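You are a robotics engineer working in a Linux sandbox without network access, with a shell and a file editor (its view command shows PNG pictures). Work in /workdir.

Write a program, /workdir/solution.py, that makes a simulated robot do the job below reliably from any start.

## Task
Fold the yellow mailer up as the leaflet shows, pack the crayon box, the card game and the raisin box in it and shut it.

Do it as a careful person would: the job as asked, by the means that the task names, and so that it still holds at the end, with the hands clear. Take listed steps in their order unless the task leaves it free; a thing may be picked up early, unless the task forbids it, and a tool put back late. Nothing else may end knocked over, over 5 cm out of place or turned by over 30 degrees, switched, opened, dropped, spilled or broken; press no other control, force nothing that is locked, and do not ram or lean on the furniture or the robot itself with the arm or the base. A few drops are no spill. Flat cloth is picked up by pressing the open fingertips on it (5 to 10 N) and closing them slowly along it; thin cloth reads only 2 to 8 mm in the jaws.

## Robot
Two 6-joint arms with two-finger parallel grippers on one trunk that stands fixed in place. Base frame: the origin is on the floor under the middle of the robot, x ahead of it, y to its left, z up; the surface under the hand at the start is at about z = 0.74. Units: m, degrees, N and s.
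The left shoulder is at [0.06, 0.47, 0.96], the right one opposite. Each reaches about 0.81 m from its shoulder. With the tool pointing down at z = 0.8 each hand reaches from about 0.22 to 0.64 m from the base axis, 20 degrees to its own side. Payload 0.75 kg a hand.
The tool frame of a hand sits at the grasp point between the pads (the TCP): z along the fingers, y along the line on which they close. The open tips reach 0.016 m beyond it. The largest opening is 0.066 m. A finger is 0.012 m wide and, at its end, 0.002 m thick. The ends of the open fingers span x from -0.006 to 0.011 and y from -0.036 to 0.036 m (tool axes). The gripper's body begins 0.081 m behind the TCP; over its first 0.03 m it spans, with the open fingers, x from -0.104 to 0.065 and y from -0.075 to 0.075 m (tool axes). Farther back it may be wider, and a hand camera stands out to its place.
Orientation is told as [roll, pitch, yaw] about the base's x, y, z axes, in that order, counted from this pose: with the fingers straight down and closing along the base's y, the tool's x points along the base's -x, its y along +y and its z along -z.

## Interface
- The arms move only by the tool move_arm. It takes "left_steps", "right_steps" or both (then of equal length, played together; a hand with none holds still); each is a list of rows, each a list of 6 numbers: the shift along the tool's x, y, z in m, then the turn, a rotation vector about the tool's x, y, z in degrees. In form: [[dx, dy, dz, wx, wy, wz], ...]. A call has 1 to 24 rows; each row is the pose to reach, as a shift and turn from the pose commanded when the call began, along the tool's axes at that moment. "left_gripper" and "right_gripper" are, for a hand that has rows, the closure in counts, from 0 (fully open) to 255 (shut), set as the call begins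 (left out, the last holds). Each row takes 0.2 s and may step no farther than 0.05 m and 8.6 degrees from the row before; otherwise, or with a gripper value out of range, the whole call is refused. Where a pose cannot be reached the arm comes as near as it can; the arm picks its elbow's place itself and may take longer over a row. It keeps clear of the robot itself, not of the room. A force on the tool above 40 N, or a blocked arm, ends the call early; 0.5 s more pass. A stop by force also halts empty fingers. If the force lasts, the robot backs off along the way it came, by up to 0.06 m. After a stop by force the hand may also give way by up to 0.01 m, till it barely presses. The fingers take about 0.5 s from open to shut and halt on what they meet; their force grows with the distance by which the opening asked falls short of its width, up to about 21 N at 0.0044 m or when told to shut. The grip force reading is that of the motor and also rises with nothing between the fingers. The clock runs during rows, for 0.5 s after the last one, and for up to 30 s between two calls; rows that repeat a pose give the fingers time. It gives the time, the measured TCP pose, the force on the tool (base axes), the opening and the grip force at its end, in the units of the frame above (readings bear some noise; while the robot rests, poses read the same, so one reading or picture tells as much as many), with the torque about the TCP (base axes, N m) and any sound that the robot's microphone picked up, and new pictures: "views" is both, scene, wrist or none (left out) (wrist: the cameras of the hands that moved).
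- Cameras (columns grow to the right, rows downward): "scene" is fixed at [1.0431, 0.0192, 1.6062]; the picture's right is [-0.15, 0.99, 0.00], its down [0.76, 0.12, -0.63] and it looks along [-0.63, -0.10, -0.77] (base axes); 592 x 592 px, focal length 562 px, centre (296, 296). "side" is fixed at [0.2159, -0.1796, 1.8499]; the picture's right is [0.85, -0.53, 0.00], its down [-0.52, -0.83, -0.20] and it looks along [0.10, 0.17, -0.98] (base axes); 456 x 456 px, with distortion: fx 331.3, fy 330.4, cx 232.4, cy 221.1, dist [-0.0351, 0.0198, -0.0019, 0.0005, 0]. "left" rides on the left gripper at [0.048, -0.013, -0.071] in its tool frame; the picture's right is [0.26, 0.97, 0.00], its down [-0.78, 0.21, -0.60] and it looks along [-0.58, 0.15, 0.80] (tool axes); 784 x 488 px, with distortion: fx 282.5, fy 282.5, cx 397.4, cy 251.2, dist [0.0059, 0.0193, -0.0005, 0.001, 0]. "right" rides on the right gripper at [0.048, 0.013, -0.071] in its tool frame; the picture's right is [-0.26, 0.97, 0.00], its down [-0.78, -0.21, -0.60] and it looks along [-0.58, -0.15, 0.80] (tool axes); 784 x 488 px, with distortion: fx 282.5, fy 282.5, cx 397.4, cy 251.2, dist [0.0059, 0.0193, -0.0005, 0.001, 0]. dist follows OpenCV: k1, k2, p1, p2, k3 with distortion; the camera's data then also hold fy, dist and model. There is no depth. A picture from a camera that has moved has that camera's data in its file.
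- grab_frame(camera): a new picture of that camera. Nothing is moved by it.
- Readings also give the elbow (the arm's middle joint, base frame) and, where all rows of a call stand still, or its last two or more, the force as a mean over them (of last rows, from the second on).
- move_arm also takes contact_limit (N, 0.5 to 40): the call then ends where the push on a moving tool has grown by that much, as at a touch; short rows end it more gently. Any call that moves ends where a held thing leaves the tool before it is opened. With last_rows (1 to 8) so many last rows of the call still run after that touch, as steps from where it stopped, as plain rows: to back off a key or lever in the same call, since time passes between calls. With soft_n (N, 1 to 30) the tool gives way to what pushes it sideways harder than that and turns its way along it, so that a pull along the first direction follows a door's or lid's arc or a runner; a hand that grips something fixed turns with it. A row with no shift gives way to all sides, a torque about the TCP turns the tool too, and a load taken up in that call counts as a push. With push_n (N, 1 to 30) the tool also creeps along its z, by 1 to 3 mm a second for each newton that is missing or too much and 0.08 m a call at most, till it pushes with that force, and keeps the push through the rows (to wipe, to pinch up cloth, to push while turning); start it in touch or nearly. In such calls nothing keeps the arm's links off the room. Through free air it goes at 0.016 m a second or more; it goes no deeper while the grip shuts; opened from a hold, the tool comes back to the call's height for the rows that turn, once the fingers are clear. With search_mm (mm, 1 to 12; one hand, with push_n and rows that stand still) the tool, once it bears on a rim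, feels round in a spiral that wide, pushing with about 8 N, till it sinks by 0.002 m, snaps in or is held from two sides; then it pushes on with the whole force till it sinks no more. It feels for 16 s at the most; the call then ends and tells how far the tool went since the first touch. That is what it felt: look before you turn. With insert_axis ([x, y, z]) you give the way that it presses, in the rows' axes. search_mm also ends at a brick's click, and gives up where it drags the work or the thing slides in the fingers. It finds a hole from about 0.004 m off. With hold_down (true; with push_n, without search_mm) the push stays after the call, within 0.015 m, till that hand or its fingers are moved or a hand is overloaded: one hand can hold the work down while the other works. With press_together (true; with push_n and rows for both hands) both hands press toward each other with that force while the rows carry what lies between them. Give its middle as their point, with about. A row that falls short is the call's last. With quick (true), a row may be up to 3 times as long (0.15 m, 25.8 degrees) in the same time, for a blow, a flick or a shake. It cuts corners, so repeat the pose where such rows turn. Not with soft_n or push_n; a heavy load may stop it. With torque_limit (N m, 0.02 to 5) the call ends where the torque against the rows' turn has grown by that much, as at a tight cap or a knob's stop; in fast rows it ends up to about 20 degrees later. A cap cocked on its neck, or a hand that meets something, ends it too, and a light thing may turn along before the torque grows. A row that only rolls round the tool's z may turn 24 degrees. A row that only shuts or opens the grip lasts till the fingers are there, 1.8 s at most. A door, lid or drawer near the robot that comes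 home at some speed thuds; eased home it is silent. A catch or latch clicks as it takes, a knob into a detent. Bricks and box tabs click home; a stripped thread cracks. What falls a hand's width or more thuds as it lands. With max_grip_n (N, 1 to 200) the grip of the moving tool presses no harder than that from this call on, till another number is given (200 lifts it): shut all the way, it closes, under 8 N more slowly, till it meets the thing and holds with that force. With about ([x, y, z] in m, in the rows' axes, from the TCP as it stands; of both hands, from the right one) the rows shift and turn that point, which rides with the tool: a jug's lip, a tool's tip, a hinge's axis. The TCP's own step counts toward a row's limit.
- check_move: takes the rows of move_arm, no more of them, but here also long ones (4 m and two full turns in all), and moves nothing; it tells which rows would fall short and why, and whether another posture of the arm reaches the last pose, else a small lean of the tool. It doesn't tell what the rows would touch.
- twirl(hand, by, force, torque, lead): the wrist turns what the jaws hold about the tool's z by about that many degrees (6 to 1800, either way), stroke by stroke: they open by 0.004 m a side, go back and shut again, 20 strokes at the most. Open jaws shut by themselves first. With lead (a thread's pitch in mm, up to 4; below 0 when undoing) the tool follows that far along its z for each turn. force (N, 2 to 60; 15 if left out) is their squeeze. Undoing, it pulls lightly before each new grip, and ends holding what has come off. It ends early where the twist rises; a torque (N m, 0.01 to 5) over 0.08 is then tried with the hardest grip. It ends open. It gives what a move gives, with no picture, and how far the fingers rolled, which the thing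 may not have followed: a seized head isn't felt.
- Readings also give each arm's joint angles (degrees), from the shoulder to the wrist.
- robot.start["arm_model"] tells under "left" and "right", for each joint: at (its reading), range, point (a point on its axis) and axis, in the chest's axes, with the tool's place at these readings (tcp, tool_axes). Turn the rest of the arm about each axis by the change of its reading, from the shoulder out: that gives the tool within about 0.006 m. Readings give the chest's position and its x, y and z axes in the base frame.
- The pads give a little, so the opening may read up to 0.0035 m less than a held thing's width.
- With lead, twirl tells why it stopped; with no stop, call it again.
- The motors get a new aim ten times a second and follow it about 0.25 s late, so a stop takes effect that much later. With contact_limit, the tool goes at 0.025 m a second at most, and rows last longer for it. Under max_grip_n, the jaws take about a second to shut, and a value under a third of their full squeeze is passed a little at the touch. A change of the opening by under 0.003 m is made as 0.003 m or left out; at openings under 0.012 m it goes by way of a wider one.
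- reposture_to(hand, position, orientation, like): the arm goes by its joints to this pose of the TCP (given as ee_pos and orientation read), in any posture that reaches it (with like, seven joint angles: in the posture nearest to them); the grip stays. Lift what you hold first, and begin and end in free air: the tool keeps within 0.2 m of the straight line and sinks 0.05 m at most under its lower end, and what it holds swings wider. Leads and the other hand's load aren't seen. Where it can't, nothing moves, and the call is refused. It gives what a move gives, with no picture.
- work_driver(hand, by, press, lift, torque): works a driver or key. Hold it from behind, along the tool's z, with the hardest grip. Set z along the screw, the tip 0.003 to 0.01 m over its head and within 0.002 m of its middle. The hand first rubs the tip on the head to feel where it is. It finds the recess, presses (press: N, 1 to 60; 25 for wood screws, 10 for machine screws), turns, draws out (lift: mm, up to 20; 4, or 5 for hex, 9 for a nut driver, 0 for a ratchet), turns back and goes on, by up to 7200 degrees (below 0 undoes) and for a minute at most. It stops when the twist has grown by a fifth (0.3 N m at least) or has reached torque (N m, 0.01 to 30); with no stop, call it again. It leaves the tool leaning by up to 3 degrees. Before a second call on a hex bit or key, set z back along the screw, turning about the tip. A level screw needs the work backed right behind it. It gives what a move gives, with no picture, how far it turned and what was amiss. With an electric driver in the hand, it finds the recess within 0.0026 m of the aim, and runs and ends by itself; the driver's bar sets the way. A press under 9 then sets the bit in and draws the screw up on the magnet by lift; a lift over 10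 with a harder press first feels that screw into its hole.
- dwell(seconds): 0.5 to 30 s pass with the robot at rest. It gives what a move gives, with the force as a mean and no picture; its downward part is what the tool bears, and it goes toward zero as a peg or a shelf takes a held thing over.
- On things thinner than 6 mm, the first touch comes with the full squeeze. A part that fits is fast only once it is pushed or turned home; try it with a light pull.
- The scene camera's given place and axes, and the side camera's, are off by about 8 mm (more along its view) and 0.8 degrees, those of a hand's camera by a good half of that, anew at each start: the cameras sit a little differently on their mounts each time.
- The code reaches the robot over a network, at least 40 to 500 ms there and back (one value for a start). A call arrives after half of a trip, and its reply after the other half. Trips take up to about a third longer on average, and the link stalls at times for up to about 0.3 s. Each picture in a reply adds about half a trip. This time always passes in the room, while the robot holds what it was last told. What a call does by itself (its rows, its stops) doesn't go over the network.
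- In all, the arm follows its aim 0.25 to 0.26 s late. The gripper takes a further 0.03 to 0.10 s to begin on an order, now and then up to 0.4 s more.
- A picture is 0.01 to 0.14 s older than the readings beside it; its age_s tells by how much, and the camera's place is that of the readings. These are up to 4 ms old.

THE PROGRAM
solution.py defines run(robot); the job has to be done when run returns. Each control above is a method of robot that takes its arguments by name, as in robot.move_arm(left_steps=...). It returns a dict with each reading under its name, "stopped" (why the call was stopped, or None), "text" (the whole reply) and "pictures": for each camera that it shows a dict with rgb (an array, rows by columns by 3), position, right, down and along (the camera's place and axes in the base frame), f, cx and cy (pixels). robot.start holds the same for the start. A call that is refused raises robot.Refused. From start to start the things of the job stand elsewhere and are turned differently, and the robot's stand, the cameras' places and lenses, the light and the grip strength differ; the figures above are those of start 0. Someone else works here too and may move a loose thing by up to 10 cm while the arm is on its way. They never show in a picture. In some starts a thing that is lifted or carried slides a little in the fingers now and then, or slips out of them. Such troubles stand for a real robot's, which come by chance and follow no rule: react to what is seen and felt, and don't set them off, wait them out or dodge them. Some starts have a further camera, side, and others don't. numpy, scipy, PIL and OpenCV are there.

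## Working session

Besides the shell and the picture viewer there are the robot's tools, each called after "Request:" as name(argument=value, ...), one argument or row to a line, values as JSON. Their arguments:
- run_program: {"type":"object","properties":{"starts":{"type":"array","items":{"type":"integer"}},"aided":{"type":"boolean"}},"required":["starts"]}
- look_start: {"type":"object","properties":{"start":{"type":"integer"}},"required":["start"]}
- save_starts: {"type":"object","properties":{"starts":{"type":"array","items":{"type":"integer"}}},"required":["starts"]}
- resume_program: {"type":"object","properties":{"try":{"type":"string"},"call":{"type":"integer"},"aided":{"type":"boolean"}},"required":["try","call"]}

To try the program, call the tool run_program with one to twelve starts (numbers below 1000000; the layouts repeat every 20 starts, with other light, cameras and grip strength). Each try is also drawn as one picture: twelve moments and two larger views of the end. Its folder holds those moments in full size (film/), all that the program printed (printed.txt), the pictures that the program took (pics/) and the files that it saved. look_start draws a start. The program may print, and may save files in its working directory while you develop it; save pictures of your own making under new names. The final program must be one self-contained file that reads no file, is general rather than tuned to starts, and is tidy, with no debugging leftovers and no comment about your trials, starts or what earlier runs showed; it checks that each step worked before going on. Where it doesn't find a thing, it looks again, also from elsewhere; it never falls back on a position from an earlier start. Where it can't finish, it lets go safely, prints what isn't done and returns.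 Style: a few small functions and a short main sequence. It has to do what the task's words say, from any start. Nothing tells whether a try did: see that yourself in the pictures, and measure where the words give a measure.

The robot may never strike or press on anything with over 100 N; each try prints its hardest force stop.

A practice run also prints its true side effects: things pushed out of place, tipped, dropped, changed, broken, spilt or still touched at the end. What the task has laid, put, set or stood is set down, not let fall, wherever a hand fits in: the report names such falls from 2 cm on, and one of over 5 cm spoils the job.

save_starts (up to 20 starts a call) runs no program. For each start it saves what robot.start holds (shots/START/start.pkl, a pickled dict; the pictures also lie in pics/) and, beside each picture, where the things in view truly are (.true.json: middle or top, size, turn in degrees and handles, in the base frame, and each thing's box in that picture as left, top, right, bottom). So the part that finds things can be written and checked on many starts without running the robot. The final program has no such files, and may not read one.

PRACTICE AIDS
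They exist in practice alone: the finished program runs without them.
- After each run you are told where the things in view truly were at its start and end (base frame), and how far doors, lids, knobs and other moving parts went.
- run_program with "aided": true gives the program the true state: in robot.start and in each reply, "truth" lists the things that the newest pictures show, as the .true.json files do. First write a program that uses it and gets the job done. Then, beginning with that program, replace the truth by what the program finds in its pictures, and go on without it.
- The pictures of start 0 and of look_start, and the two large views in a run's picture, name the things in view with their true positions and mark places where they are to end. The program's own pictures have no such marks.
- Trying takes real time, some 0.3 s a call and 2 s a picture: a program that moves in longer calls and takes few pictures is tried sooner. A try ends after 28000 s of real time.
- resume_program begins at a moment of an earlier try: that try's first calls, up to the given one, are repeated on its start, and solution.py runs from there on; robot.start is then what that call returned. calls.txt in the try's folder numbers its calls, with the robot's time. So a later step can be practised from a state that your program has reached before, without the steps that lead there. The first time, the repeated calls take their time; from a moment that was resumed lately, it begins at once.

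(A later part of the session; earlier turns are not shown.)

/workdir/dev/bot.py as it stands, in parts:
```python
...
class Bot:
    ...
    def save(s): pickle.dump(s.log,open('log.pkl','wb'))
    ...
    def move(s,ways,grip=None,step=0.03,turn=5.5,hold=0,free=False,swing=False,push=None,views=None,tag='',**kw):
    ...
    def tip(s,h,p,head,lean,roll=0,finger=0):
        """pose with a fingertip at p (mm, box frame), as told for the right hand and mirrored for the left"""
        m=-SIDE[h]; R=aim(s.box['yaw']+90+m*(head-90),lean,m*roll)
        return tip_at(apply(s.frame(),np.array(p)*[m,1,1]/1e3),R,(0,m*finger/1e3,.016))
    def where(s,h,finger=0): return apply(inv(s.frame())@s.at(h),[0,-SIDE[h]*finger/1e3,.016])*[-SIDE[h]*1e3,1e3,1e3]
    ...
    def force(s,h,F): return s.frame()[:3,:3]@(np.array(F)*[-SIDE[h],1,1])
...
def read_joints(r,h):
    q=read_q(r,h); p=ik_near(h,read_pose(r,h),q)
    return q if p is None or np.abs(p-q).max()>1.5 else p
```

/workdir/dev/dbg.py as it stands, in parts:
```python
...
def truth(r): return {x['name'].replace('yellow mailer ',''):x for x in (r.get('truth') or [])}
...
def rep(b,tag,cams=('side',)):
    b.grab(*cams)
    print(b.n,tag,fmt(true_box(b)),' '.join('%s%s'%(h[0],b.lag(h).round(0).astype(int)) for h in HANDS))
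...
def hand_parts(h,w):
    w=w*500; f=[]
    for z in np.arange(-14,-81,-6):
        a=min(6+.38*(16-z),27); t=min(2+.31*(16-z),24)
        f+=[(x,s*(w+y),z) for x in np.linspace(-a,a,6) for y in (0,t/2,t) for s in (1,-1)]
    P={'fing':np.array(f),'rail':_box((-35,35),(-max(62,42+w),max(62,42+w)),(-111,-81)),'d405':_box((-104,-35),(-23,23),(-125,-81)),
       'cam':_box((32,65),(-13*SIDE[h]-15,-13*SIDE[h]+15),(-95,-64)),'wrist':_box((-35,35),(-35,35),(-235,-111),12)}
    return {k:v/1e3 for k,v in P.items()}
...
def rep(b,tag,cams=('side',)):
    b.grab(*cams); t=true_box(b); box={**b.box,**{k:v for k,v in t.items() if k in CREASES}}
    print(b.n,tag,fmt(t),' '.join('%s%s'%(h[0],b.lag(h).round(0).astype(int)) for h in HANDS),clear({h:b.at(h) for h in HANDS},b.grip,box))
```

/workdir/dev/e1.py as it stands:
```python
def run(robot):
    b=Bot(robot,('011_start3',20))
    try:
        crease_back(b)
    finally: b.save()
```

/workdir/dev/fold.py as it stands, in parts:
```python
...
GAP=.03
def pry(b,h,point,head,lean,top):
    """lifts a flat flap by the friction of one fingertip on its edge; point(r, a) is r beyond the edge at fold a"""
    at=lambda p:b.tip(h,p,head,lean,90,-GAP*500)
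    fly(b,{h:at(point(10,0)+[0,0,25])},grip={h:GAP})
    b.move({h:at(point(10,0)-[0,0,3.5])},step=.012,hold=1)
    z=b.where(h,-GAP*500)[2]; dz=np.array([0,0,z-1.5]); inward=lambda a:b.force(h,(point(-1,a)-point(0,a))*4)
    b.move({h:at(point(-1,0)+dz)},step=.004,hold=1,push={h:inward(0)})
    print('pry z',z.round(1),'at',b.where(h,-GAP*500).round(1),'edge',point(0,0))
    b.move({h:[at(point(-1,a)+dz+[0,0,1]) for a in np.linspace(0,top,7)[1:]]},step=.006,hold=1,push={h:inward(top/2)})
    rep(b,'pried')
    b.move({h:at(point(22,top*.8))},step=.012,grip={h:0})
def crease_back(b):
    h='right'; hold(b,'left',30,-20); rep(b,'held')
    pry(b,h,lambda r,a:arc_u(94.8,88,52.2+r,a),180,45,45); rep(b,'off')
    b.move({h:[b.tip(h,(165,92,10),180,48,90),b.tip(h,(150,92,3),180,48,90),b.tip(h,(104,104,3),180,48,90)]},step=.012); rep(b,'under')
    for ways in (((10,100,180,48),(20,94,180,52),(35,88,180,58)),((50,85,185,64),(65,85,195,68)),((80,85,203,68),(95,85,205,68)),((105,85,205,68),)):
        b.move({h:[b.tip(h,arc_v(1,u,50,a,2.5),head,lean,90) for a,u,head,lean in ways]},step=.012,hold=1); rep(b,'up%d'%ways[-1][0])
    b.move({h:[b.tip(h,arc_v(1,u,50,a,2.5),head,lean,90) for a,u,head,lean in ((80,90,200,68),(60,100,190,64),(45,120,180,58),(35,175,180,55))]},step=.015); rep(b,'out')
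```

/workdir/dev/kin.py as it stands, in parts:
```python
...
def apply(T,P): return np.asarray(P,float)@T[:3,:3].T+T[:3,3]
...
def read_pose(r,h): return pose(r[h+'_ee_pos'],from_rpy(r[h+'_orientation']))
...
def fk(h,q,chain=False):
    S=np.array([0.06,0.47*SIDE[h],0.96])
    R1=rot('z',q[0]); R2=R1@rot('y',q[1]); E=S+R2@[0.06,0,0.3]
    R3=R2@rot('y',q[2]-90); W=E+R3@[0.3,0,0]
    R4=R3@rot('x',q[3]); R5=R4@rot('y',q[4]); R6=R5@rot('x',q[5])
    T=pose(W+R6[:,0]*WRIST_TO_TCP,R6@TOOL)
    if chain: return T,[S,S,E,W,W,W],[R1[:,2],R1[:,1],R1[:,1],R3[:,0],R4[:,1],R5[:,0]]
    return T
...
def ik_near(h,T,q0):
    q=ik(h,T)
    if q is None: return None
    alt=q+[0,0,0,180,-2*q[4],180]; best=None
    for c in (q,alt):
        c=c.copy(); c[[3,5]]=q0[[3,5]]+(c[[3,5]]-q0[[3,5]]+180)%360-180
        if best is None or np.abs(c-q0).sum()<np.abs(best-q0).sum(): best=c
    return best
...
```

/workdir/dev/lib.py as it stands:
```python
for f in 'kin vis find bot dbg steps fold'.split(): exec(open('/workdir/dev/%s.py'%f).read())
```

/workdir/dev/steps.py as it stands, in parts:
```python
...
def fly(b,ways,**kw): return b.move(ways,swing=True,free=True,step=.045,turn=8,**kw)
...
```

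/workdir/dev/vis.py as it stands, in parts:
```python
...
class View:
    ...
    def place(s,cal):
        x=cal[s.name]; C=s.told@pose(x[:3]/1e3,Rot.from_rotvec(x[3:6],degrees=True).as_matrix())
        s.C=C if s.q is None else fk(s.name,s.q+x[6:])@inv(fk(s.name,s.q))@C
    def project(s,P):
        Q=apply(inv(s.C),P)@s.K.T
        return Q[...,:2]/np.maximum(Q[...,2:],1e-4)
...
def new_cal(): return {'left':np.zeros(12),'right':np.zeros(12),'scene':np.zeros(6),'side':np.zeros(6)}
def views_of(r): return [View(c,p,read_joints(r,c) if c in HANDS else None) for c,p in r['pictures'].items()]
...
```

View /workdir/v/a.png

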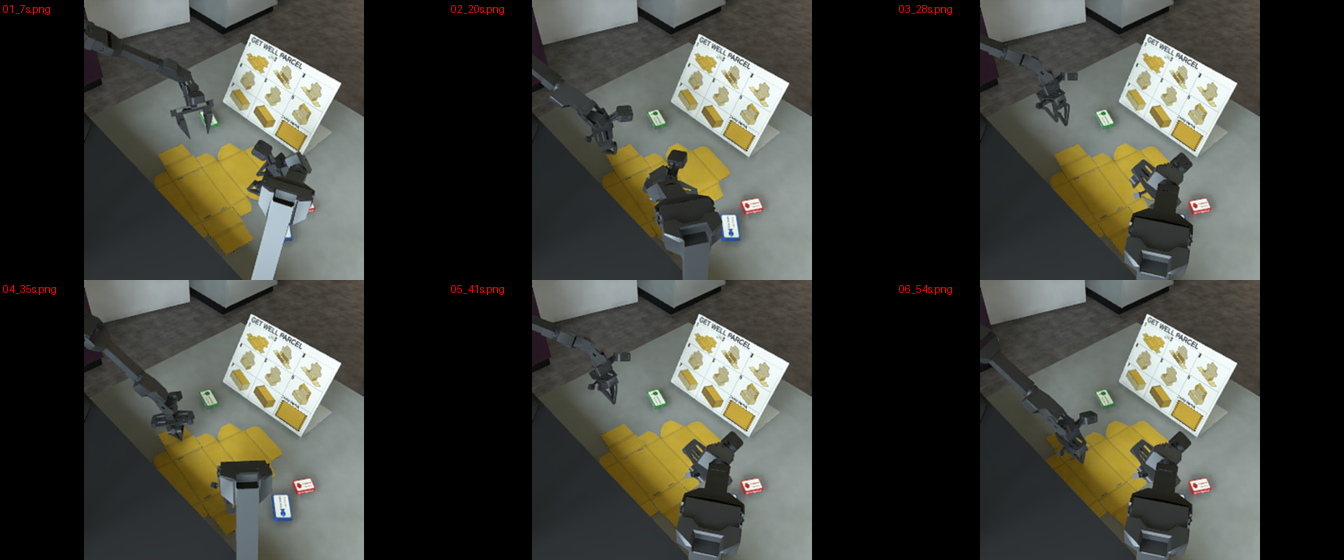

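```bash
cd /workdir/dev; python3 - <<'E'
s=open('fold.py').read()
a=s.index("def pry"); e=s.index("def crease_back")
s=s[:a]+'''def pry(b,h,point,head,lean,top):
    """lifts a flat flap by the friction of one fingertip on its edge; point(r, a) is r beyond the edge at fold a"""
    at=lambda p:b.tip(h,p,head,lean,90,-GAP*500); inward=lambda a,n:b.force(h,(point(-1,a)-point(0,a))*n)
    fly(b,{h:at(point(9,0)+[0,0,25])},grip={h:GAP})
    b.move({h:at(point(9,0)-[0,0,3.5])},step=.012,hold=1)
    p=b.where(h,-GAP*500); dz=np.array([0,0,p[2]-1.5])
    b.move({h:at(point(-2,0)+dz)},step=.004,hold=1,push={h:inward(0,4)-[0,0,3]})
    off=b.where(h,-GAP*500)-point(0,0); print('pry land',p.round(1),'at',b.where(h,-GAP*500).round(1),'edge',point(0,0))
    b.move({h:[at(point(0,a)+off) for a in np.linspace(0,top,7)[1:]]},step=.006,hold=1,push={h:inward(top/2,4)})
    rep(b,'pried')
    b.move({h:at(point(22,top*.8))},step=.012)
'''+s[e:]
s=s.replace("(165,92,10),180,48,90),b.tip(h,(150,92,3),180,48,90),b.tip(h,(104,104,3),180,48,90)]},step=.012)","(165,92,10),180,45,90),b.tip(h,(150,92,3),180,45,90),b.tip(h,(104,104,3),180,45,90)]},grip={h:0},step=.012)").replace("(10,100,180,48),(20,94,180,52),(35,88,180,58)","(10,100,180,48),(20,94,180,52),(35,88,180,57)").replace("(50,85,185,64),(65,85,195,68)","(50,85,185,61),(65,85,195,65)").replace("203,68","203,67").replace("205,68","205,67").replace("(80,90,200,68),(60,100,190,64),(45,120,180,58),(35,175,180,55)","(80,90,200,67),(60,100,190,62),(45,120,180,58),(35,175,180,55)")
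open('fold.py','w').write(s)
s=open('dbg.py').read()
s=s.replace("(-max(62,42+w),max(62,42+w))","(-75,75)")
open('dbg.py','w').write(s)
E
sed -i "s/('011_start3',20)/('011_start16',40)/" e1.py; ./mk e1.py
```

```text
(no output)
```

Request:
resume_program(
  try="011_start16",
  call=40,
  aided=true,
)

```text
start 16: the program ran to its end; ended at 111 s after 23 calls; force stops 0; side effects: parcel is still touched; picture: runs/013_start16/film.png
truly, at the start (base frame, m): yellow mailer middle [0.35, 0.145, 0.741], turned 146.0 degrees; crayon box middle [0.357, 0.363, 0.748], turned -25.0 degrees; yellow mailer inside top [0.348, 0.142, 0.743], turned 146.0 degrees; card game middle [0.551, -0.341, 0.749], turned -67.0 degrees; raisin box middle [0.368, -0.368, 0.749], turned 21.0 degrees; yellow mailer front wall middle [0.4, 0.219, 0.741], turned to 0.0 degrees (shut 90.0, open 0.0); yellow mailer left lid wing middle [0.344, -0.064, 0.741], turned to 0.0 degrees (shut 90.0, open 0.0); yellow mailer right front ear middle [0.299, 0.284, 0.741], turned to -0.0 degrees (shut 90.0, open 0.0); yellow mailer right outer wall middle [0.241, 0.218, 0.741], turned to -0.0 degrees (shut 90.0, open 0.0); yellow mailer left front ear middle [0.499, 0.151, 0.741], turned to -0.0 degrees (shut 90.0, open 0.0); yellow mailer back wall middle [0.301, 0.071, 0.741], turned to -0.0 degrees (shut 90.0, open 0.0); yellow mailer tuck flap middle [0.206, -0.072, 0.741], turned to -0.0 degrees (shut 90.0, open 0.0); yellow mailer left outer wall middle [0.459, 0.072, 0.741], turned to -0.0 degrees (shut 90.0, open 0.0); yellow mailer right wall top middle [0.211, 0.238, 0.741], turned to -0.0 degrees (shut 90.0, open 0.0); yellow mailer lid middle [0.252,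 -0.002, 0.741], turned to -0.0 degrees (shut 90.0, open 0.0); yellow mailer right back ear middle [0.202, 0.139, 0.741], turned to 0.0 degrees (shut 90.0, open 0.0)
truly, at the end (base frame, m): yellow mailer middle [0.306, 0.005, 0.741], turned -90.0 degrees; crayon box middle [0.357, 0.363, 0.748], turned -25.0 degrees; yellow mailer inside top [0.31, 0.005, 0.743], turned -90.0 degrees; card game middle [0.551, -0.341, 0.749], turned -67.0 degrees; raisin box middle [0.368, -0.368, 0.749], turned 21.0 degrees; yellow mailer front wall middle [0.217, 0.005, 0.742], turned to 0.0 degrees (shut 90.0, open 0.0); yellow mailer right back ear middle [0.394, -0.114, 0.742], turned to 0.0 degrees (shut 90.0, open 0.0); yellow mailer right inner wall middle [0.307, -0.197, 0.742], turned to 0.0 degrees (shut 90.0, open 0.0); yellow mailer right wall top middle [0.307, -0.162, 0.742], turned to 0.1 degrees (shut 90.0, open 0.0); yellow mailer left outer wall middle [0.305, 0.136, 0.742], turned to 0.0 degrees (shut 90.0, open 0.0); yellow mailer left front ear middle [0.217, 0.125, 0.742], turned to 0.1 degrees (shut 90.0, open 0.0); yellow mailer right outer wall middle [0.307, -0.126, 0.742], turned to 0.0 degrees (shut 90.0, open 0.0); yellow mailer back wall middle [0.395, 0.006, 0.741], turned to -0.0 degrees (shut 90.0, open 0.0); yellow mailer right lid wing middle [0.483, -0.105, 0.742], turned to 0.0 degrees (shut 90.0, open 0.0); yellow mailer left wall top middle [0.305, 0.172, 0.742], turned to 0.2 degrees (shut 90.0, open 0.0); yellow mailer left back ear middle [0.393, 0.126, 0.742], turned to 0.0 degrees (shut 90.0, open 0.0)
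truly, parts that move: yellow mailer front wall turns from 90 (shut) to 0 (open) degrees: 0 at the start, 0 to 0 on the way, 0 at the end; yellow mailer left lid wing turns from 90 (shut) to 0 (open) degrees: 0 at the start, 0 to 0 on the way, 0 at the end; yellow mailer right front ear turns from 90 (shut) to 0 (open) degrees: -0 at the start, -0 to -0 on the way, 0 at the end; yellow mailer right outer wall turns from 90 (shut) to 0 (open) degrees: -0 at the start, -0 to -0 on the way, 0 at the end; yellow mailer left front ear turns from 90 (shut) to 0 (open) degrees: -0 at the start, -0 to 0.1 on the way, 0.1 at the end; yellow mailer back wall turns from 90 (shut) to 0 (open) degrees: -0 at the start, -0 to -0 on the way, -0 at the end; yellow mailer tuck flap turns from 90 (shut) to 0 (open) degrees: -0 at the start, -0 to 0.1 on the way, 0.1 at the end; yellow mailer left outer wall turns from 90 (shut) to 0 (open) degrees: -0 at the start, -0 to -0 on the way, 0 at the end
44 held  | 304 0 -92 t0 l[ 1 -1  0] r[ 1  1 -2] 
pry land [156.4  88.2   1.1] at [145.9  89.3   1.7] edge [147.   88.    1.5]
49 pried  | 305 3 -91 t0 l[ 4 -1  0] r[-10  -9   2] 
51 off  | 305 3 -91 t0 l[ 4 -1  0] r[ 0 -1  0] 
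53 under  | 306 5 -90 t0 l[ 5 -1  0] r[3 2 1] r.rail~table:19
55 up35  | 306 5 -90 t0 l[ 5 -1  0] r[ 0 -1  0] r.rail~table:18
57 up65  | 306 5 -90 t0 l[ 5 -1  0] r[0 0 1] r.rail~table:19
59 up95  | 306 5 -90 t0 l[ 5 -1  0] r[-1  0  2] r.rail~table:21
61 up105  | 306 5 -90 t0 l[ 5 -1  0] r[-1  1  2] r.rail~table:20
63 out  | 306 5 -90 t0 l[ 5 -1  0] r[0 0 1] r.rail~table:23
```

```bash
cd /workdir; cat runs/006_start5/printed.txt | cut -c1-150 | head -24; cat > dev/e1.py <<'E'
def run(robot):
    b=Bot(robot,('013_start16',47)); h='right'
    try:
        at=lambda p:b.tip(h,p,180,45,90,-GAP*500)
        rep(b,'edge',('right',)); p=b.where(h,-15)
        for dz in (0,1.5,3,4.5,6,9,12):
            b.move({h:at(p+[0,0,dz])},hold=1,push={h:b.force(h,(-4,0,0))}); rep(b,'%s %s'%(dz,b.where(h,-15).round(1)),('right',))
    finally: b.save()
E
dev/mk e1.py
```

```text
[ 29.2815  36.2795 114.2601  86.5029  37.7174 -46.0329] [-49.3439  42.1793  95.9328 -54.6647  15.0385  71.7346]
1  l at [389.  25. 835.] err [1.  1.8 1.9] [ 0.1 -0.5 -0.1] F [-4.5, 5.6, 2.5] w 0.0
1  r at [ 387.3 -152.6  840.7] err [-0.8 -1.4 -1.2] [-0.8 -0.1  0.1] F [2.3, 0.3, 3.0] w 0.0301
2  l at [389.   24.7 775.1] err [1.  1.5 2. ] [ 0.3 -0.2  0.3] F [-4.4, 4.3, 4.4] w 0.0
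2  r at [ 388.6 -152.3  783.5] err [ 0.5 -1.1  1.6] [-0.3 -0.2  0.2] F [-4.4, -3.3, 4.3] w 0.0301
3 10 l at [386.6  22.2 764.6] err [-1.4 -1.   1.5] [-0.3  0.1  0.1] F [-3.3, 4.2, 4.3] w 0.0
3 10 r at [ 389.4 -151.1  774.8] err [1.3 0.1 0.9] [ 0.2 -0.4 -0.1] F [-5.7, -2.9, 3.5] w 0.0301
4 5 l at [387.3  21.7 761.5] err [-0.7 -1.5  3.4] [-0.5 -0.1  0.1] F [-4.5, 5.2, 6.6] w 0.0
4 5 r at [ 388.9 -151.5  769.6] err [ 0.8 -0.3  0.7] [ 0.1 -0.2 -0.1] F [-4.7, -3.2, 3.1] w 0.0301
5 0 l at [388.7  19.6 761.1] err [ 0.7 -3.6  8. ] [-1.  -0.4  0.2] F [-5.2, 6.7, 11.6] w 0.0
5 0 r at [ 388.5 -151.7  764.5] err [ 0.4 -0.5  0.6] [ 0.1 -0.1 -0.1] F [-5.3, -3.5, 3.6] w 0.0301
6 -5 l at [390.6  17.7 760.9] err [ 2.6 -5.5 12.8] [-1.1 -0.7  0.2] F [-5.5, 7.7, 15.6] w 0.0
6 -5 r at [ 388.6 -151.7  761.7] err [ 0.5 -0.5  2.8] [ 0.2 -0.1 -0.1] F [-10.8, -8.0, 14.0] w 0.0294
8 150 r at [ 394.9 -143.2  761.8] err [ 6.5 -7.   1.9] [ 0.2 -0.  -1.4] F [-6.1, -8.2, 8.3] w 0.0299
 | [0.31, 0.011, 0.742] -91.0 t0
9 145 r at [ 397.1 -139.5  762.1] err [ 8.7 -8.3  2.2] [ 0.2 -0.1 -1.7] F [-4.6, -8.3, 7.7] w 0.0301
 | [0.31, 0.011, 0.742] -91.0 t0
10 140 r at [ 401.6 -138.7  762. ] err [ 13.1 -12.5   2.1] [ 0.1 -0.1 -2.4] F [-7.7, -12.4, 9.8] w 0.0302
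 | [0.31, 0.011, 0.742] -91.0 t0
11 135 r at [ 404.4 -137.8  762. ] err [ 15.8 -16.6   2.1] [-0.  -0.2 -2.8] F [-5.7, -13.5, 10.7] w 0.0302
 | [0.311, 0.011, 0.742] -90.0 t0
12 (135, 3) r at [ 401.5 -137.6  762.8] err [ 12.9 -16.4  -2.1] [-0.5 -0.2 -2.2] F [8.2, -4.1, -7.4] w 0.0307
 | [0.311, 0.011, 0.742] -90.0 t0
13 (135, 8) r at [ 400.3 -137.1  767.8] err [ 11.7 -15.9  -2.1] [-0.7 -0.1 -2.1] F [5.1, -3.2, -5.7] w 0.0306
```

Request:
resume_program(
  try="013_start16",
  call=47,
  aided=true,
)

```text
start 16: the program ran to its end; ended at 103 s after 15 calls; force stops 0; side effects: parcel is still touched; picture: runs/014_start16/film.png
truly, at the start (base frame, m): yellow mailer middle [0.35, 0.145, 0.741], turned 146.0 degrees; crayon box middle [0.357, 0.363, 0.748], turned -25.0 degrees; yellow mailer inside top [0.348, 0.142, 0.743], turned 146.0 degrees; card game middle [0.551, -0.341, 0.749], turned -67.0 degrees; raisin box middle [0.368, -0.368, 0.749], turned 21.0 degrees; yellow mailer front wall middle [0.4, 0.219, 0.741], turned to 0.0 degrees (shut 90.0, open 0.0); yellow mailer left lid wing middle [0.344, -0.064, 0.741], turned to 0.0 degrees (shut 90.0, open 0.0); yellow mailer right front ear middle [0.299, 0.284, 0.741], turned to -0.0 degrees (shut 90.0, open 0.0); yellow mailer right outer wall middle [0.241, 0.218, 0.741], turned to -0.0 degrees (shut 90.0, open 0.0); yellow mailer left front ear middle [0.499, 0.151, 0.741], turned to -0.0 degrees (shut 90.0, open 0.0); yellow mailer back wall middle [0.301, 0.071, 0.741], turned to -0.0 degrees (shut 90.0, open 0.0); yellow mailer tuck flap middle [0.206, -0.072, 0.741], turned to -0.0 degrees (shut 90.0, open 0.0); yellow mailer left outer wall middle [0.459, 0.072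, 0.741], turned to -0.0 degrees (shut 90.0, open 0.0); yellow mailer right wall top middle [0.211, 0.238, 0.741], turned to -0.0 degrees (shut 90.0, open 0.0); yellow mailer lid middle [0.252, -0.002, 0.741], turned to -0.0 degrees (shut 90.0, open 0.0); yellow mailer right back ear middle [0.202, 0.139, 0.741], turned to 0.0 degrees (shut 90.0, open 0.0)
truly, at the end (base frame, m): yellow mailer middle [0.305, 0.005, 0.741], turned -90.0 degrees; crayon box middle [0.357, 0.363, 0.748], turned -25.0 degrees; yellow mailer inside top [0.309, 0.005, 0.743], turned -90.0 degrees; card game middle [0.551, -0.341, 0.749], turned -67.0 degrees; raisin box middle [0.368, -0.368, 0.749], turned 21.0 degrees; yellow mailer right back ear middle [0.393, -0.115, 0.742], turned to -0.0 degrees (shut 90.0, open 0.0); yellow mailer front wall middle [0.217, 0.005, 0.742], turned to 0.0 degrees (shut 90.0, open 0.0); yellow mailer right outer wall middle [0.305, -0.126, 0.741], turned to -0.0 degrees (shut 90.0, open 0.0); yellow mailer right wall top middle [0.305, -0.162, 0.742], turned to 0.1 degrees (shut 90.0, open 0.0); yellow mailer left outer wall middle [0.306, 0.136, 0.742], turned to 0.0 degrees (shut 90.0, open 0.0); yellow mailer right inner wall middle [0.305, -0.197, 0.742], turned to 0.0 degrees (shut 90.0, open 0.0); yellow mailer left front ear middle [0.218, 0.125, 0.742], turned to 0.1 degrees (shut 90.0, open 0.0); yellow mailer right lid wing middle [0.482, -0.106, 0.742], turned to 0.0 degrees (shut 90.0, open 0.0); yellow mailer back wall middle [0.395, 0.005, 0.742], turned to 0.0 degrees (shut 90.0, open 0.0); yellow mailer left wall top middle [0.306, 0.172, 0.742], turned to 0.2 degrees (shut 90.0, open 0.0); yellow mailer left back ear middle [0.393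, 0.125, 0.742], turned to 0.0 degrees (shut 90.0, open 0.0)
truly, parts that move: yellow mailer front wall turns from 90 (shut) to 0 (open) degrees: 0 at the start, 0 to 0 on the way, 0 at the end; yellow mailer left lid wing turns from 90 (shut) to 0 (open) degrees: 0 at the start, 0 to 0 on the way, 0 at the end; yellow mailer right front ear turns from 90 (shut) to 0 (open) degrees: -0 at the start, -0 to -0 on the way, 0 at the end; yellow mailer right outer wall turns from 90 (shut) to 0 (open) degrees: -0 at the start, -0 to -0 on the way, -0 at the end; yellow mailer left front ear turns from 90 (shut) to 0 (open) degrees: -0 at the start, -0 to 0.1 on the way, 0.1 at the end; yellow mailer back wall turns from 90 (shut) to 0 (open) degrees: -0 at the start, -0 to -0 on the way, 0 at the end; yellow mailer tuck flap turns from 90 (shut) to 0 (open) degrees: -0 at the start, -0 to -0 on the way, -0 at the end; yellow mailer left outer wall turns from 90 (shut) to 0 (open) degrees: -0 at the start, -0 to -0 on the way, 0 at the end
48 edge  | 305 3 -91 t0 l[ 4 -1  0] r[1 1 1] 
50 0 [144.4  89.5   3.1] RBE=1 | 305 4 -91 t0 l[ 4 -1  0] r[-1  1  1] 
52 1.5 [142.9  91.2   7.2] RBE=4 | 305 5 -90 t0 l[ 5 -1  0] r[-3  2  4] 
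54 3 [142.4  91.2   8.4] RBE=6 | 305 5 -90 t0 l[ 5 -1  0] r[-3  2  4] 
56 4.5 [141.8  92.1  11. ] RBE=8 | 305 5 -90 t0 l[ 5 -1  0] r[-4  3  5] 
58 6 [131.7  81.1  14.3]  | 305 5 -90 t0 l[ 5 -1  0] r[-14  -8   7] 
60 9 [130.4  82.4  18.5]  | 305 5 -90 t0 l[ 5 -1  0] r[-15  -6   8] 
62 12 [131.   82.1  21. ]  | 305 5 -90 t0 l[ 5 -1  0] r[-14  -7   7]
```

```bash
cd /workdir/dev; sed -i 's/^GAP=.03/GAP=.06/; s/52.2+r,a),180,45,45)/52.2+r,a),180,15,45)/; s/push={h:inward(top\/2,4)}/push={h:inward(top\/2,3)}/; s/inward(0,4)-\[0,0,3\]/inward(0,3.5)-[0,0,2]/' fold.py
cat > e1.py <<'E'
def run(robot):
    b=Bot(robot,('011_start16',40))
    try:
        crease_back(b)
    finally: b.save()
E
./mk e1.py
```

```text
(no output)
```

Request:
resume_program(
  try="011_start16",
  call=40,
  aided=true,
)

```text
start 16: the program ran to its end; ended at 112 s after 23 calls; force stops 0; side effects: parcel is still touched; picture: runs/015_start16/film.png
truly, at the start (base frame, m): yellow mailer middle [0.35, 0.145, 0.741], turned 146.0 degrees; crayon box middle [0.357, 0.363, 0.748], turned -25.0 degrees; yellow mailer inside top [0.348, 0.142, 0.743], turned 146.0 degrees; card game middle [0.551, -0.341, 0.749], turned -67.0 degrees; raisin box middle [0.368, -0.368, 0.749], turned 21.0 degrees; yellow mailer front wall middle [0.4, 0.219, 0.741], turned to 0.0 degrees (shut 90.0, open 0.0); yellow mailer left lid wing middle [0.344, -0.064, 0.741], turned to 0.0 degrees (shut 90.0, open 0.0); yellow mailer right front ear middle [0.299, 0.284, 0.741], turned to -0.0 degrees (shut 90.0, open 0.0); yellow mailer right outer wall middle [0.241, 0.218, 0.741], turned to -0.0 degrees (shut 90.0, open 0.0); yellow mailer left front ear middle [0.499, 0.151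, 0.741], turned to -0.0 degrees (shut 90.0, open 0.0); yellow mailer back wall middle [0.301, 0.071, 0.741], turned to -0.0 degrees (shut 90.0, open 0.0); yellow mailer tuck flap middle [0.206, -0.072, 0.741], turned to -0.0 degrees (shut 90.0, open 0.0); yellow mailer left outer wall middle [0.459, 0.072, 0.741], turned to -0.0 degrees (shut 90.0, open 0.0); yellow mailer right wall top middle [0.211, 0.238, 0.741], turned to -0.0 degrees (shut 90.0, open 0.0); yellow mailer lid middle [0.252, -0.002, 0.741], turned to -0.0 degrees (shut 90.0, open 0.0); yellow mailer right back ear middle [0.202, 0.139, 0.741], turned to 0.0 degrees (shut 90.0, open 0.0)
truly, at the end (base frame, m): yellow mailer middle [0.306, 0.007, 0.741], turned -89.0 degrees; crayon box middle [0.357, 0.363, 0.748], turned -25.0 degrees; yellow mailer inside top [0.31, 0.007, 0.743], turned -89.0 degrees; card game middle [0.551, -0.341, 0.749], turned -67.0 degrees; raisin box middle [0.368, -0.368, 0.749], turned 21.0 degrees; yellow mailer front wall middle [0.218, 0.006, 0.742], turned to 0.0 degrees (shut 90.0, open 0.0); yellow mailer right back ear middle [0.396, -0.111, 0.742], turned to 0.0 degrees (shut 90.0, open 0.0); yellow mailer right inner wall middle [0.31, -0.195, 0.742], turned to 0.0 degrees (shut 90.0, open 0.0); yellow mailer left outer wall middle [0.304, 0.138, 0.742], turned to 0.0 degrees (shut 90.0, open 0.0); yellow mailer right wall top middle [0.31, -0.16, 0.742], turned to 0.1 degrees (shut 90.0, open 0.0); yellow mailer left front ear middle [0.217, 0.126, 0.742], turned to 0.1 degrees (shut 90.0, open 0.0); yellow mailer right outer wall middle [0.309, -0.124, 0.742], turned to 0.0 degrees (shut 90.0, open 0.0); yellow mailer back wall middle [0.396, 0.009,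 0.741], turned to -0.0 degrees (shut 90.0, open 0.0); yellow mailer right lid wing middle [0.485, -0.101, 0.742], turned to 0.0 degrees (shut 90.0, open 0.0); yellow mailer left wall top middle [0.303, 0.174, 0.742], turned to 0.2 degrees (shut 90.0, open 0.0); yellow mailer left back ear middle [0.392, 0.129, 0.742], turned to 0.0 degrees (shut 90.0, open 0.0)
truly, parts that move: yellow mailer front wall turns from 90 (shut) to 0 (open) degrees: 0 at the start, 0 to 0 on the way, 0 at the end; yellow mailer left lid wing turns from 90 (shut) to 0 (open) degrees: 0 at the start, 0 to 0 on the way, 0 at the end; yellow mailer right front ear turns from 90 (shut) to 0 (open) degrees: -0 at the start, -0 to -0 on the way, 0 at the end; yellow mailer right outer wall turns from 90 (shut) to 0 (open) degrees: -0 at the start, -0 to -0 on the way, 0 at the end; yellow mailer left front ear turns from 90 (shut) to 0 (open) degrees: -0 at the start, -0 to 0.1 on the way, 0.1 at the end; yellow mailer back wall turns from 90 (shut) to 0 (open) degrees: -0 at the start, -0 to -0 on the way, -0 at the end; yellow mailer tuck flap turns from 90 (shut) to 0 (open) degrees: -0 at the start, -0 to -0 on the way, -0 at the end; yellow mailer left outer wall turns from 90 (shut) to 0 (open) degrees: -0 at the start, -0 to -0 on the way, 0 at the end
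44 held  | 304 1 -92 t0 l[ 1 -1  0] r[ 1  1 -2] 
pry land [153.8  87.2   0.9] at [145.3  88.4   0.9] edge [147.   88.    1.5]
49 pried  | 304 5 -91 t0 l[ 4 -1  0] r[-10  -5   3] 
51 off  | 304 5 -91 t0 l[ 4 -1  0] r[0 1 1] 
53 under  | 306 7 -89 t0 l[6 0 0] r[4 5 1] r.rail~table:19
55 up35  | 306 7 -89 t0 l[5 0 0] r[1 2 1] r.rail~table:19
57 up65  | 307 7 -89 t0 l[5 0 0] r[0 1 1] r.rail~table:19
59 up95  | 307 7 -89 t0 l[5 0 0] r[0 2 2] r.rail~table:21
61 up105  | 306 7 -89 t0 l[5 0 0] r[-1  2  1] r.rail~table:20
63 out  | 306 7 -89 t0 l[5 0 0] r[1 2 1] r.rail~table:23
```

```bash
cd /workdir/dev; cat > t5.py <<'E'
exec(open('lib.py').read())
L=pickle.load(open('../runs/014_start16/log.pkl','rb')); ims=[]
for e in L:
    if e['n'] in (48,50,52,56):
        v=views_of(e['r'])[0]; v.place(e['cal']); T=fk('right',read_joints(e['r'],'right')+e['cal']['right'][6:])
        P=apply(T,[[x,y,.016] for y in (-.015,.015) for x in (-.006,.006)]); p=v.project(P); c=p[:2].mean(0).astype(int)
        im=cv2.resize(v.rgb[c[1]-35:c[1]+35,c[0]-35:c[0]+35],None,fx=5,fy=5,interpolation=cv2.INTER_CUBIC)
        im=(255*(im/255.)**.6).astype('u1')
        for q in p[:2]: cv2.circle(im,tuple(((q-c+35.5)*5).astype(int)),3,(255,0,0),-1)
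        ims.append(im); print(e['n'],e['r']['right_contact_force'],e['r']['left_contact_force'])
cv2.imwrite('../v/a.png',np.hstack(ims)[...,::-1])
for e in pickle.load(open('../runs/015_start16/log.pkl','rb'))[:10]:
    r=e['r']; print(e['n'],r['time_s'],r['left_contact_force'],r['right_contact_force'],(read_joints(r,'right')-ik_near('right',e['cmd']['right'],e['want']['right'])).round(2),e['dirn']['right'].round(0))
E
python3 t5.py
```

```text
48 [-5.2, -9.1, 8.2] [1.9, -2.9, 18.0]
50 [1.4, -6.6, -4.8] [2.3, -1.2, 19.2]
52 [0.7, -5.6, -6.1] [0.7, -1.6, 19.9]
56 [4.0, -5.1, -5.5] [1.9, -0.5, 21.3]
40 84.7 [5.9, -5.2, -2.2] [6.4, 5.5, -2.8] [ 0.14  1.24 -0.64 -0.47  0.5   0.23] [-1. -1.  1.  1.  1. -1.]
41 86.8 [-3.4, 5.2, 2.6] [6.9, 4.9, -2.2] [ 0.14  1.23 -0.6  -0.44  0.46  0.19] [-1. -1.  1.  1.  1. -1.]
42 88.0 [-4.1, 8.3, 12.3] [6.8, 5.6, -2.2] [ 0.16  1.24 -0.61 -0.45  0.46  0.21] [-1. -1.  1.  1.  1. -1.]
43 89.0 [4.4, -9.3, 12.7] [6.2, 5.0, -1.6] [ 0.14  1.23 -0.6  -0.44  0.46  0.19] [-1. -1.  1.  1.  1. -1.]
44 89.0 [4.4, -9.3, 12.7] [6.2, 5.0, -1.6] [ 0.14  1.23 -0.6  -0.44  0.46  0.19] [-1. -1.  1.  1.  1. -1.]
45 90.7 [3.7, -5.1, 14.3] [-5.3, -3.9, 1.7] [ 0.26 -0.17  0.53 -0.21  0.96  0.38] [ 1.  1. -1. -1. -1.  1.]
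46 92.1 [3.6, -5.7, 14.6] [-1.6, -0.8, 7.2] [ 0.27 -0.52 -0.01 -0.04  0.75  0.26] [ 1.  1.  1.  1. -1. -1.]
47 93.5 [-0.3, 1.8, 21.5] [-3.9, -10.1, 1.8] [-1.55 -0.07  0.58 -1.44  1.47  0.71] [ 1.  1. -1.  1. -1.  1.]
48 96.8 [1.5, -2.8, 18.4] [-2.9, -2.6, -2.5] [-0.02  1.02  0.25 -0.6   0.89  0.24] [ 1. -0. -1.  1. -1.  1.]
49 96.8 [1.5, -2.8, 18.4] [-2.9, -2.6, -2.5] [-0.02  1.02  0.25 -0.6   0.89  0.24] [ 1. -0. -1.  1. -1.  1.]
```

View /workdir/v/a.png

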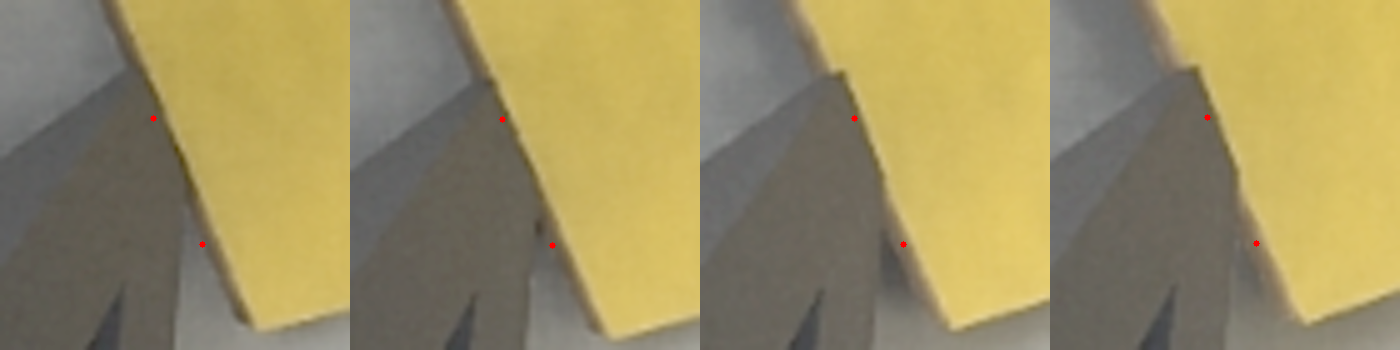

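```bash
cd /workdir; sed -n '24,40p' runs/006_start5/printed.txt | cut -c1-150; cat > dev/t5.py <<'E'
exec(open('lib.py').read())
L=pickle.load(open('../runs/006_start5/log.pkl','rb')); ims=[]
for e in L:
    r=e['r']
    if 'right' in r['pictures']:
        v=[v for v in views_of(r) if v.name=='right'][0]; v.place(new_cal()); T=read_pose(r,'right')
        P=apply(T,[[x,y,.016] for y in (-.015,.015) for x in (-.006,.006)]); p=v.project(P); c=p[:2].mean(0).astype(int)
        im=cv2.resize(v.rgb[c[1]-40:c[1]+40,c[0]-40:c[0]+40],None,fx=4,fy=4,interpolation=cv2.INTER_CUBIC)
        im=(255*(im/255.)**.6).astype('u1'); cv2.putText(im,str(e['n']),(5,25),0,.8,(255,0,0),2)
        ims.append(im); print(e['n'],r['time_s'],r['right_ee_pos'],truth(r).get('right back ear',{}).get('now'))
cv2.imwrite('../v/a.png',np.hstack(ims[-5:])[...,::-1])
E
cd dev; python3 t5.py
```

```text
13 (135, 8) r at [ 400.3 -137.1  767.8] err [ 11.7 -15.9  -2.1] [-0.7 -0.1 -2.1] F [5.1, -3.2, -5.7] w 0.0306
RBE=4 | [0.311, 0.011, 0.742] -90.0 t0
14 (132, 15) r at [ 401.  -136.3  772.1] err [ 12.3 -18.1  -4.8] [-1.   0.  -2.1] F [0.6, -10.6, -4.4] w 0.0309
RBE=9 | [0.311, 0.011, 0.742] -90.0 t0
15 (125, 25) r at [ 403.9 -130.4  785.9] err [ 15.1 -19.2  -1. ] [-0.6 -0.3 -2.6] F [-3.0, -14.5, -1.4] w 0.0307
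RBE=26 | [0.313, 0.011, 0.742] -90.0 t0
16 (115, 35) r at [ 404.7 -112.   806.3] err [ 15.7 -10.8   9.4] [ 0.5 -1.  -2.2] F [-1.8, -7.8, 3.5] w 0.0298
RBE=56 | [0.313, 0.011, 0.742] -90.0 t0
7 9.4 [0.3886, -0.1517, 0.7617] 0.0
8 11.0 [0.3949, -0.1432, 0.7618] 0.0
9 12.0 [0.3971, -0.1395, 0.7621] 0.0
10 13.1 [0.4016, -0.1387, 0.762] 0.0
11 14.2 [0.4044, -0.1378, 0.762] 0.0
12 15.2 [0.4015, -0.1376, 0.7628] 0.5
13 16.3 [0.4003, -0.1371, 0.7678] 4.5
14 17.3 [0.401, -0.1363, 0.7721] 9.2
15 18.8 [0.4039, -0.1304, 0.7859] 25.5
16 20.3 [0.4047, -0.112, 0.8063] 56.4
```

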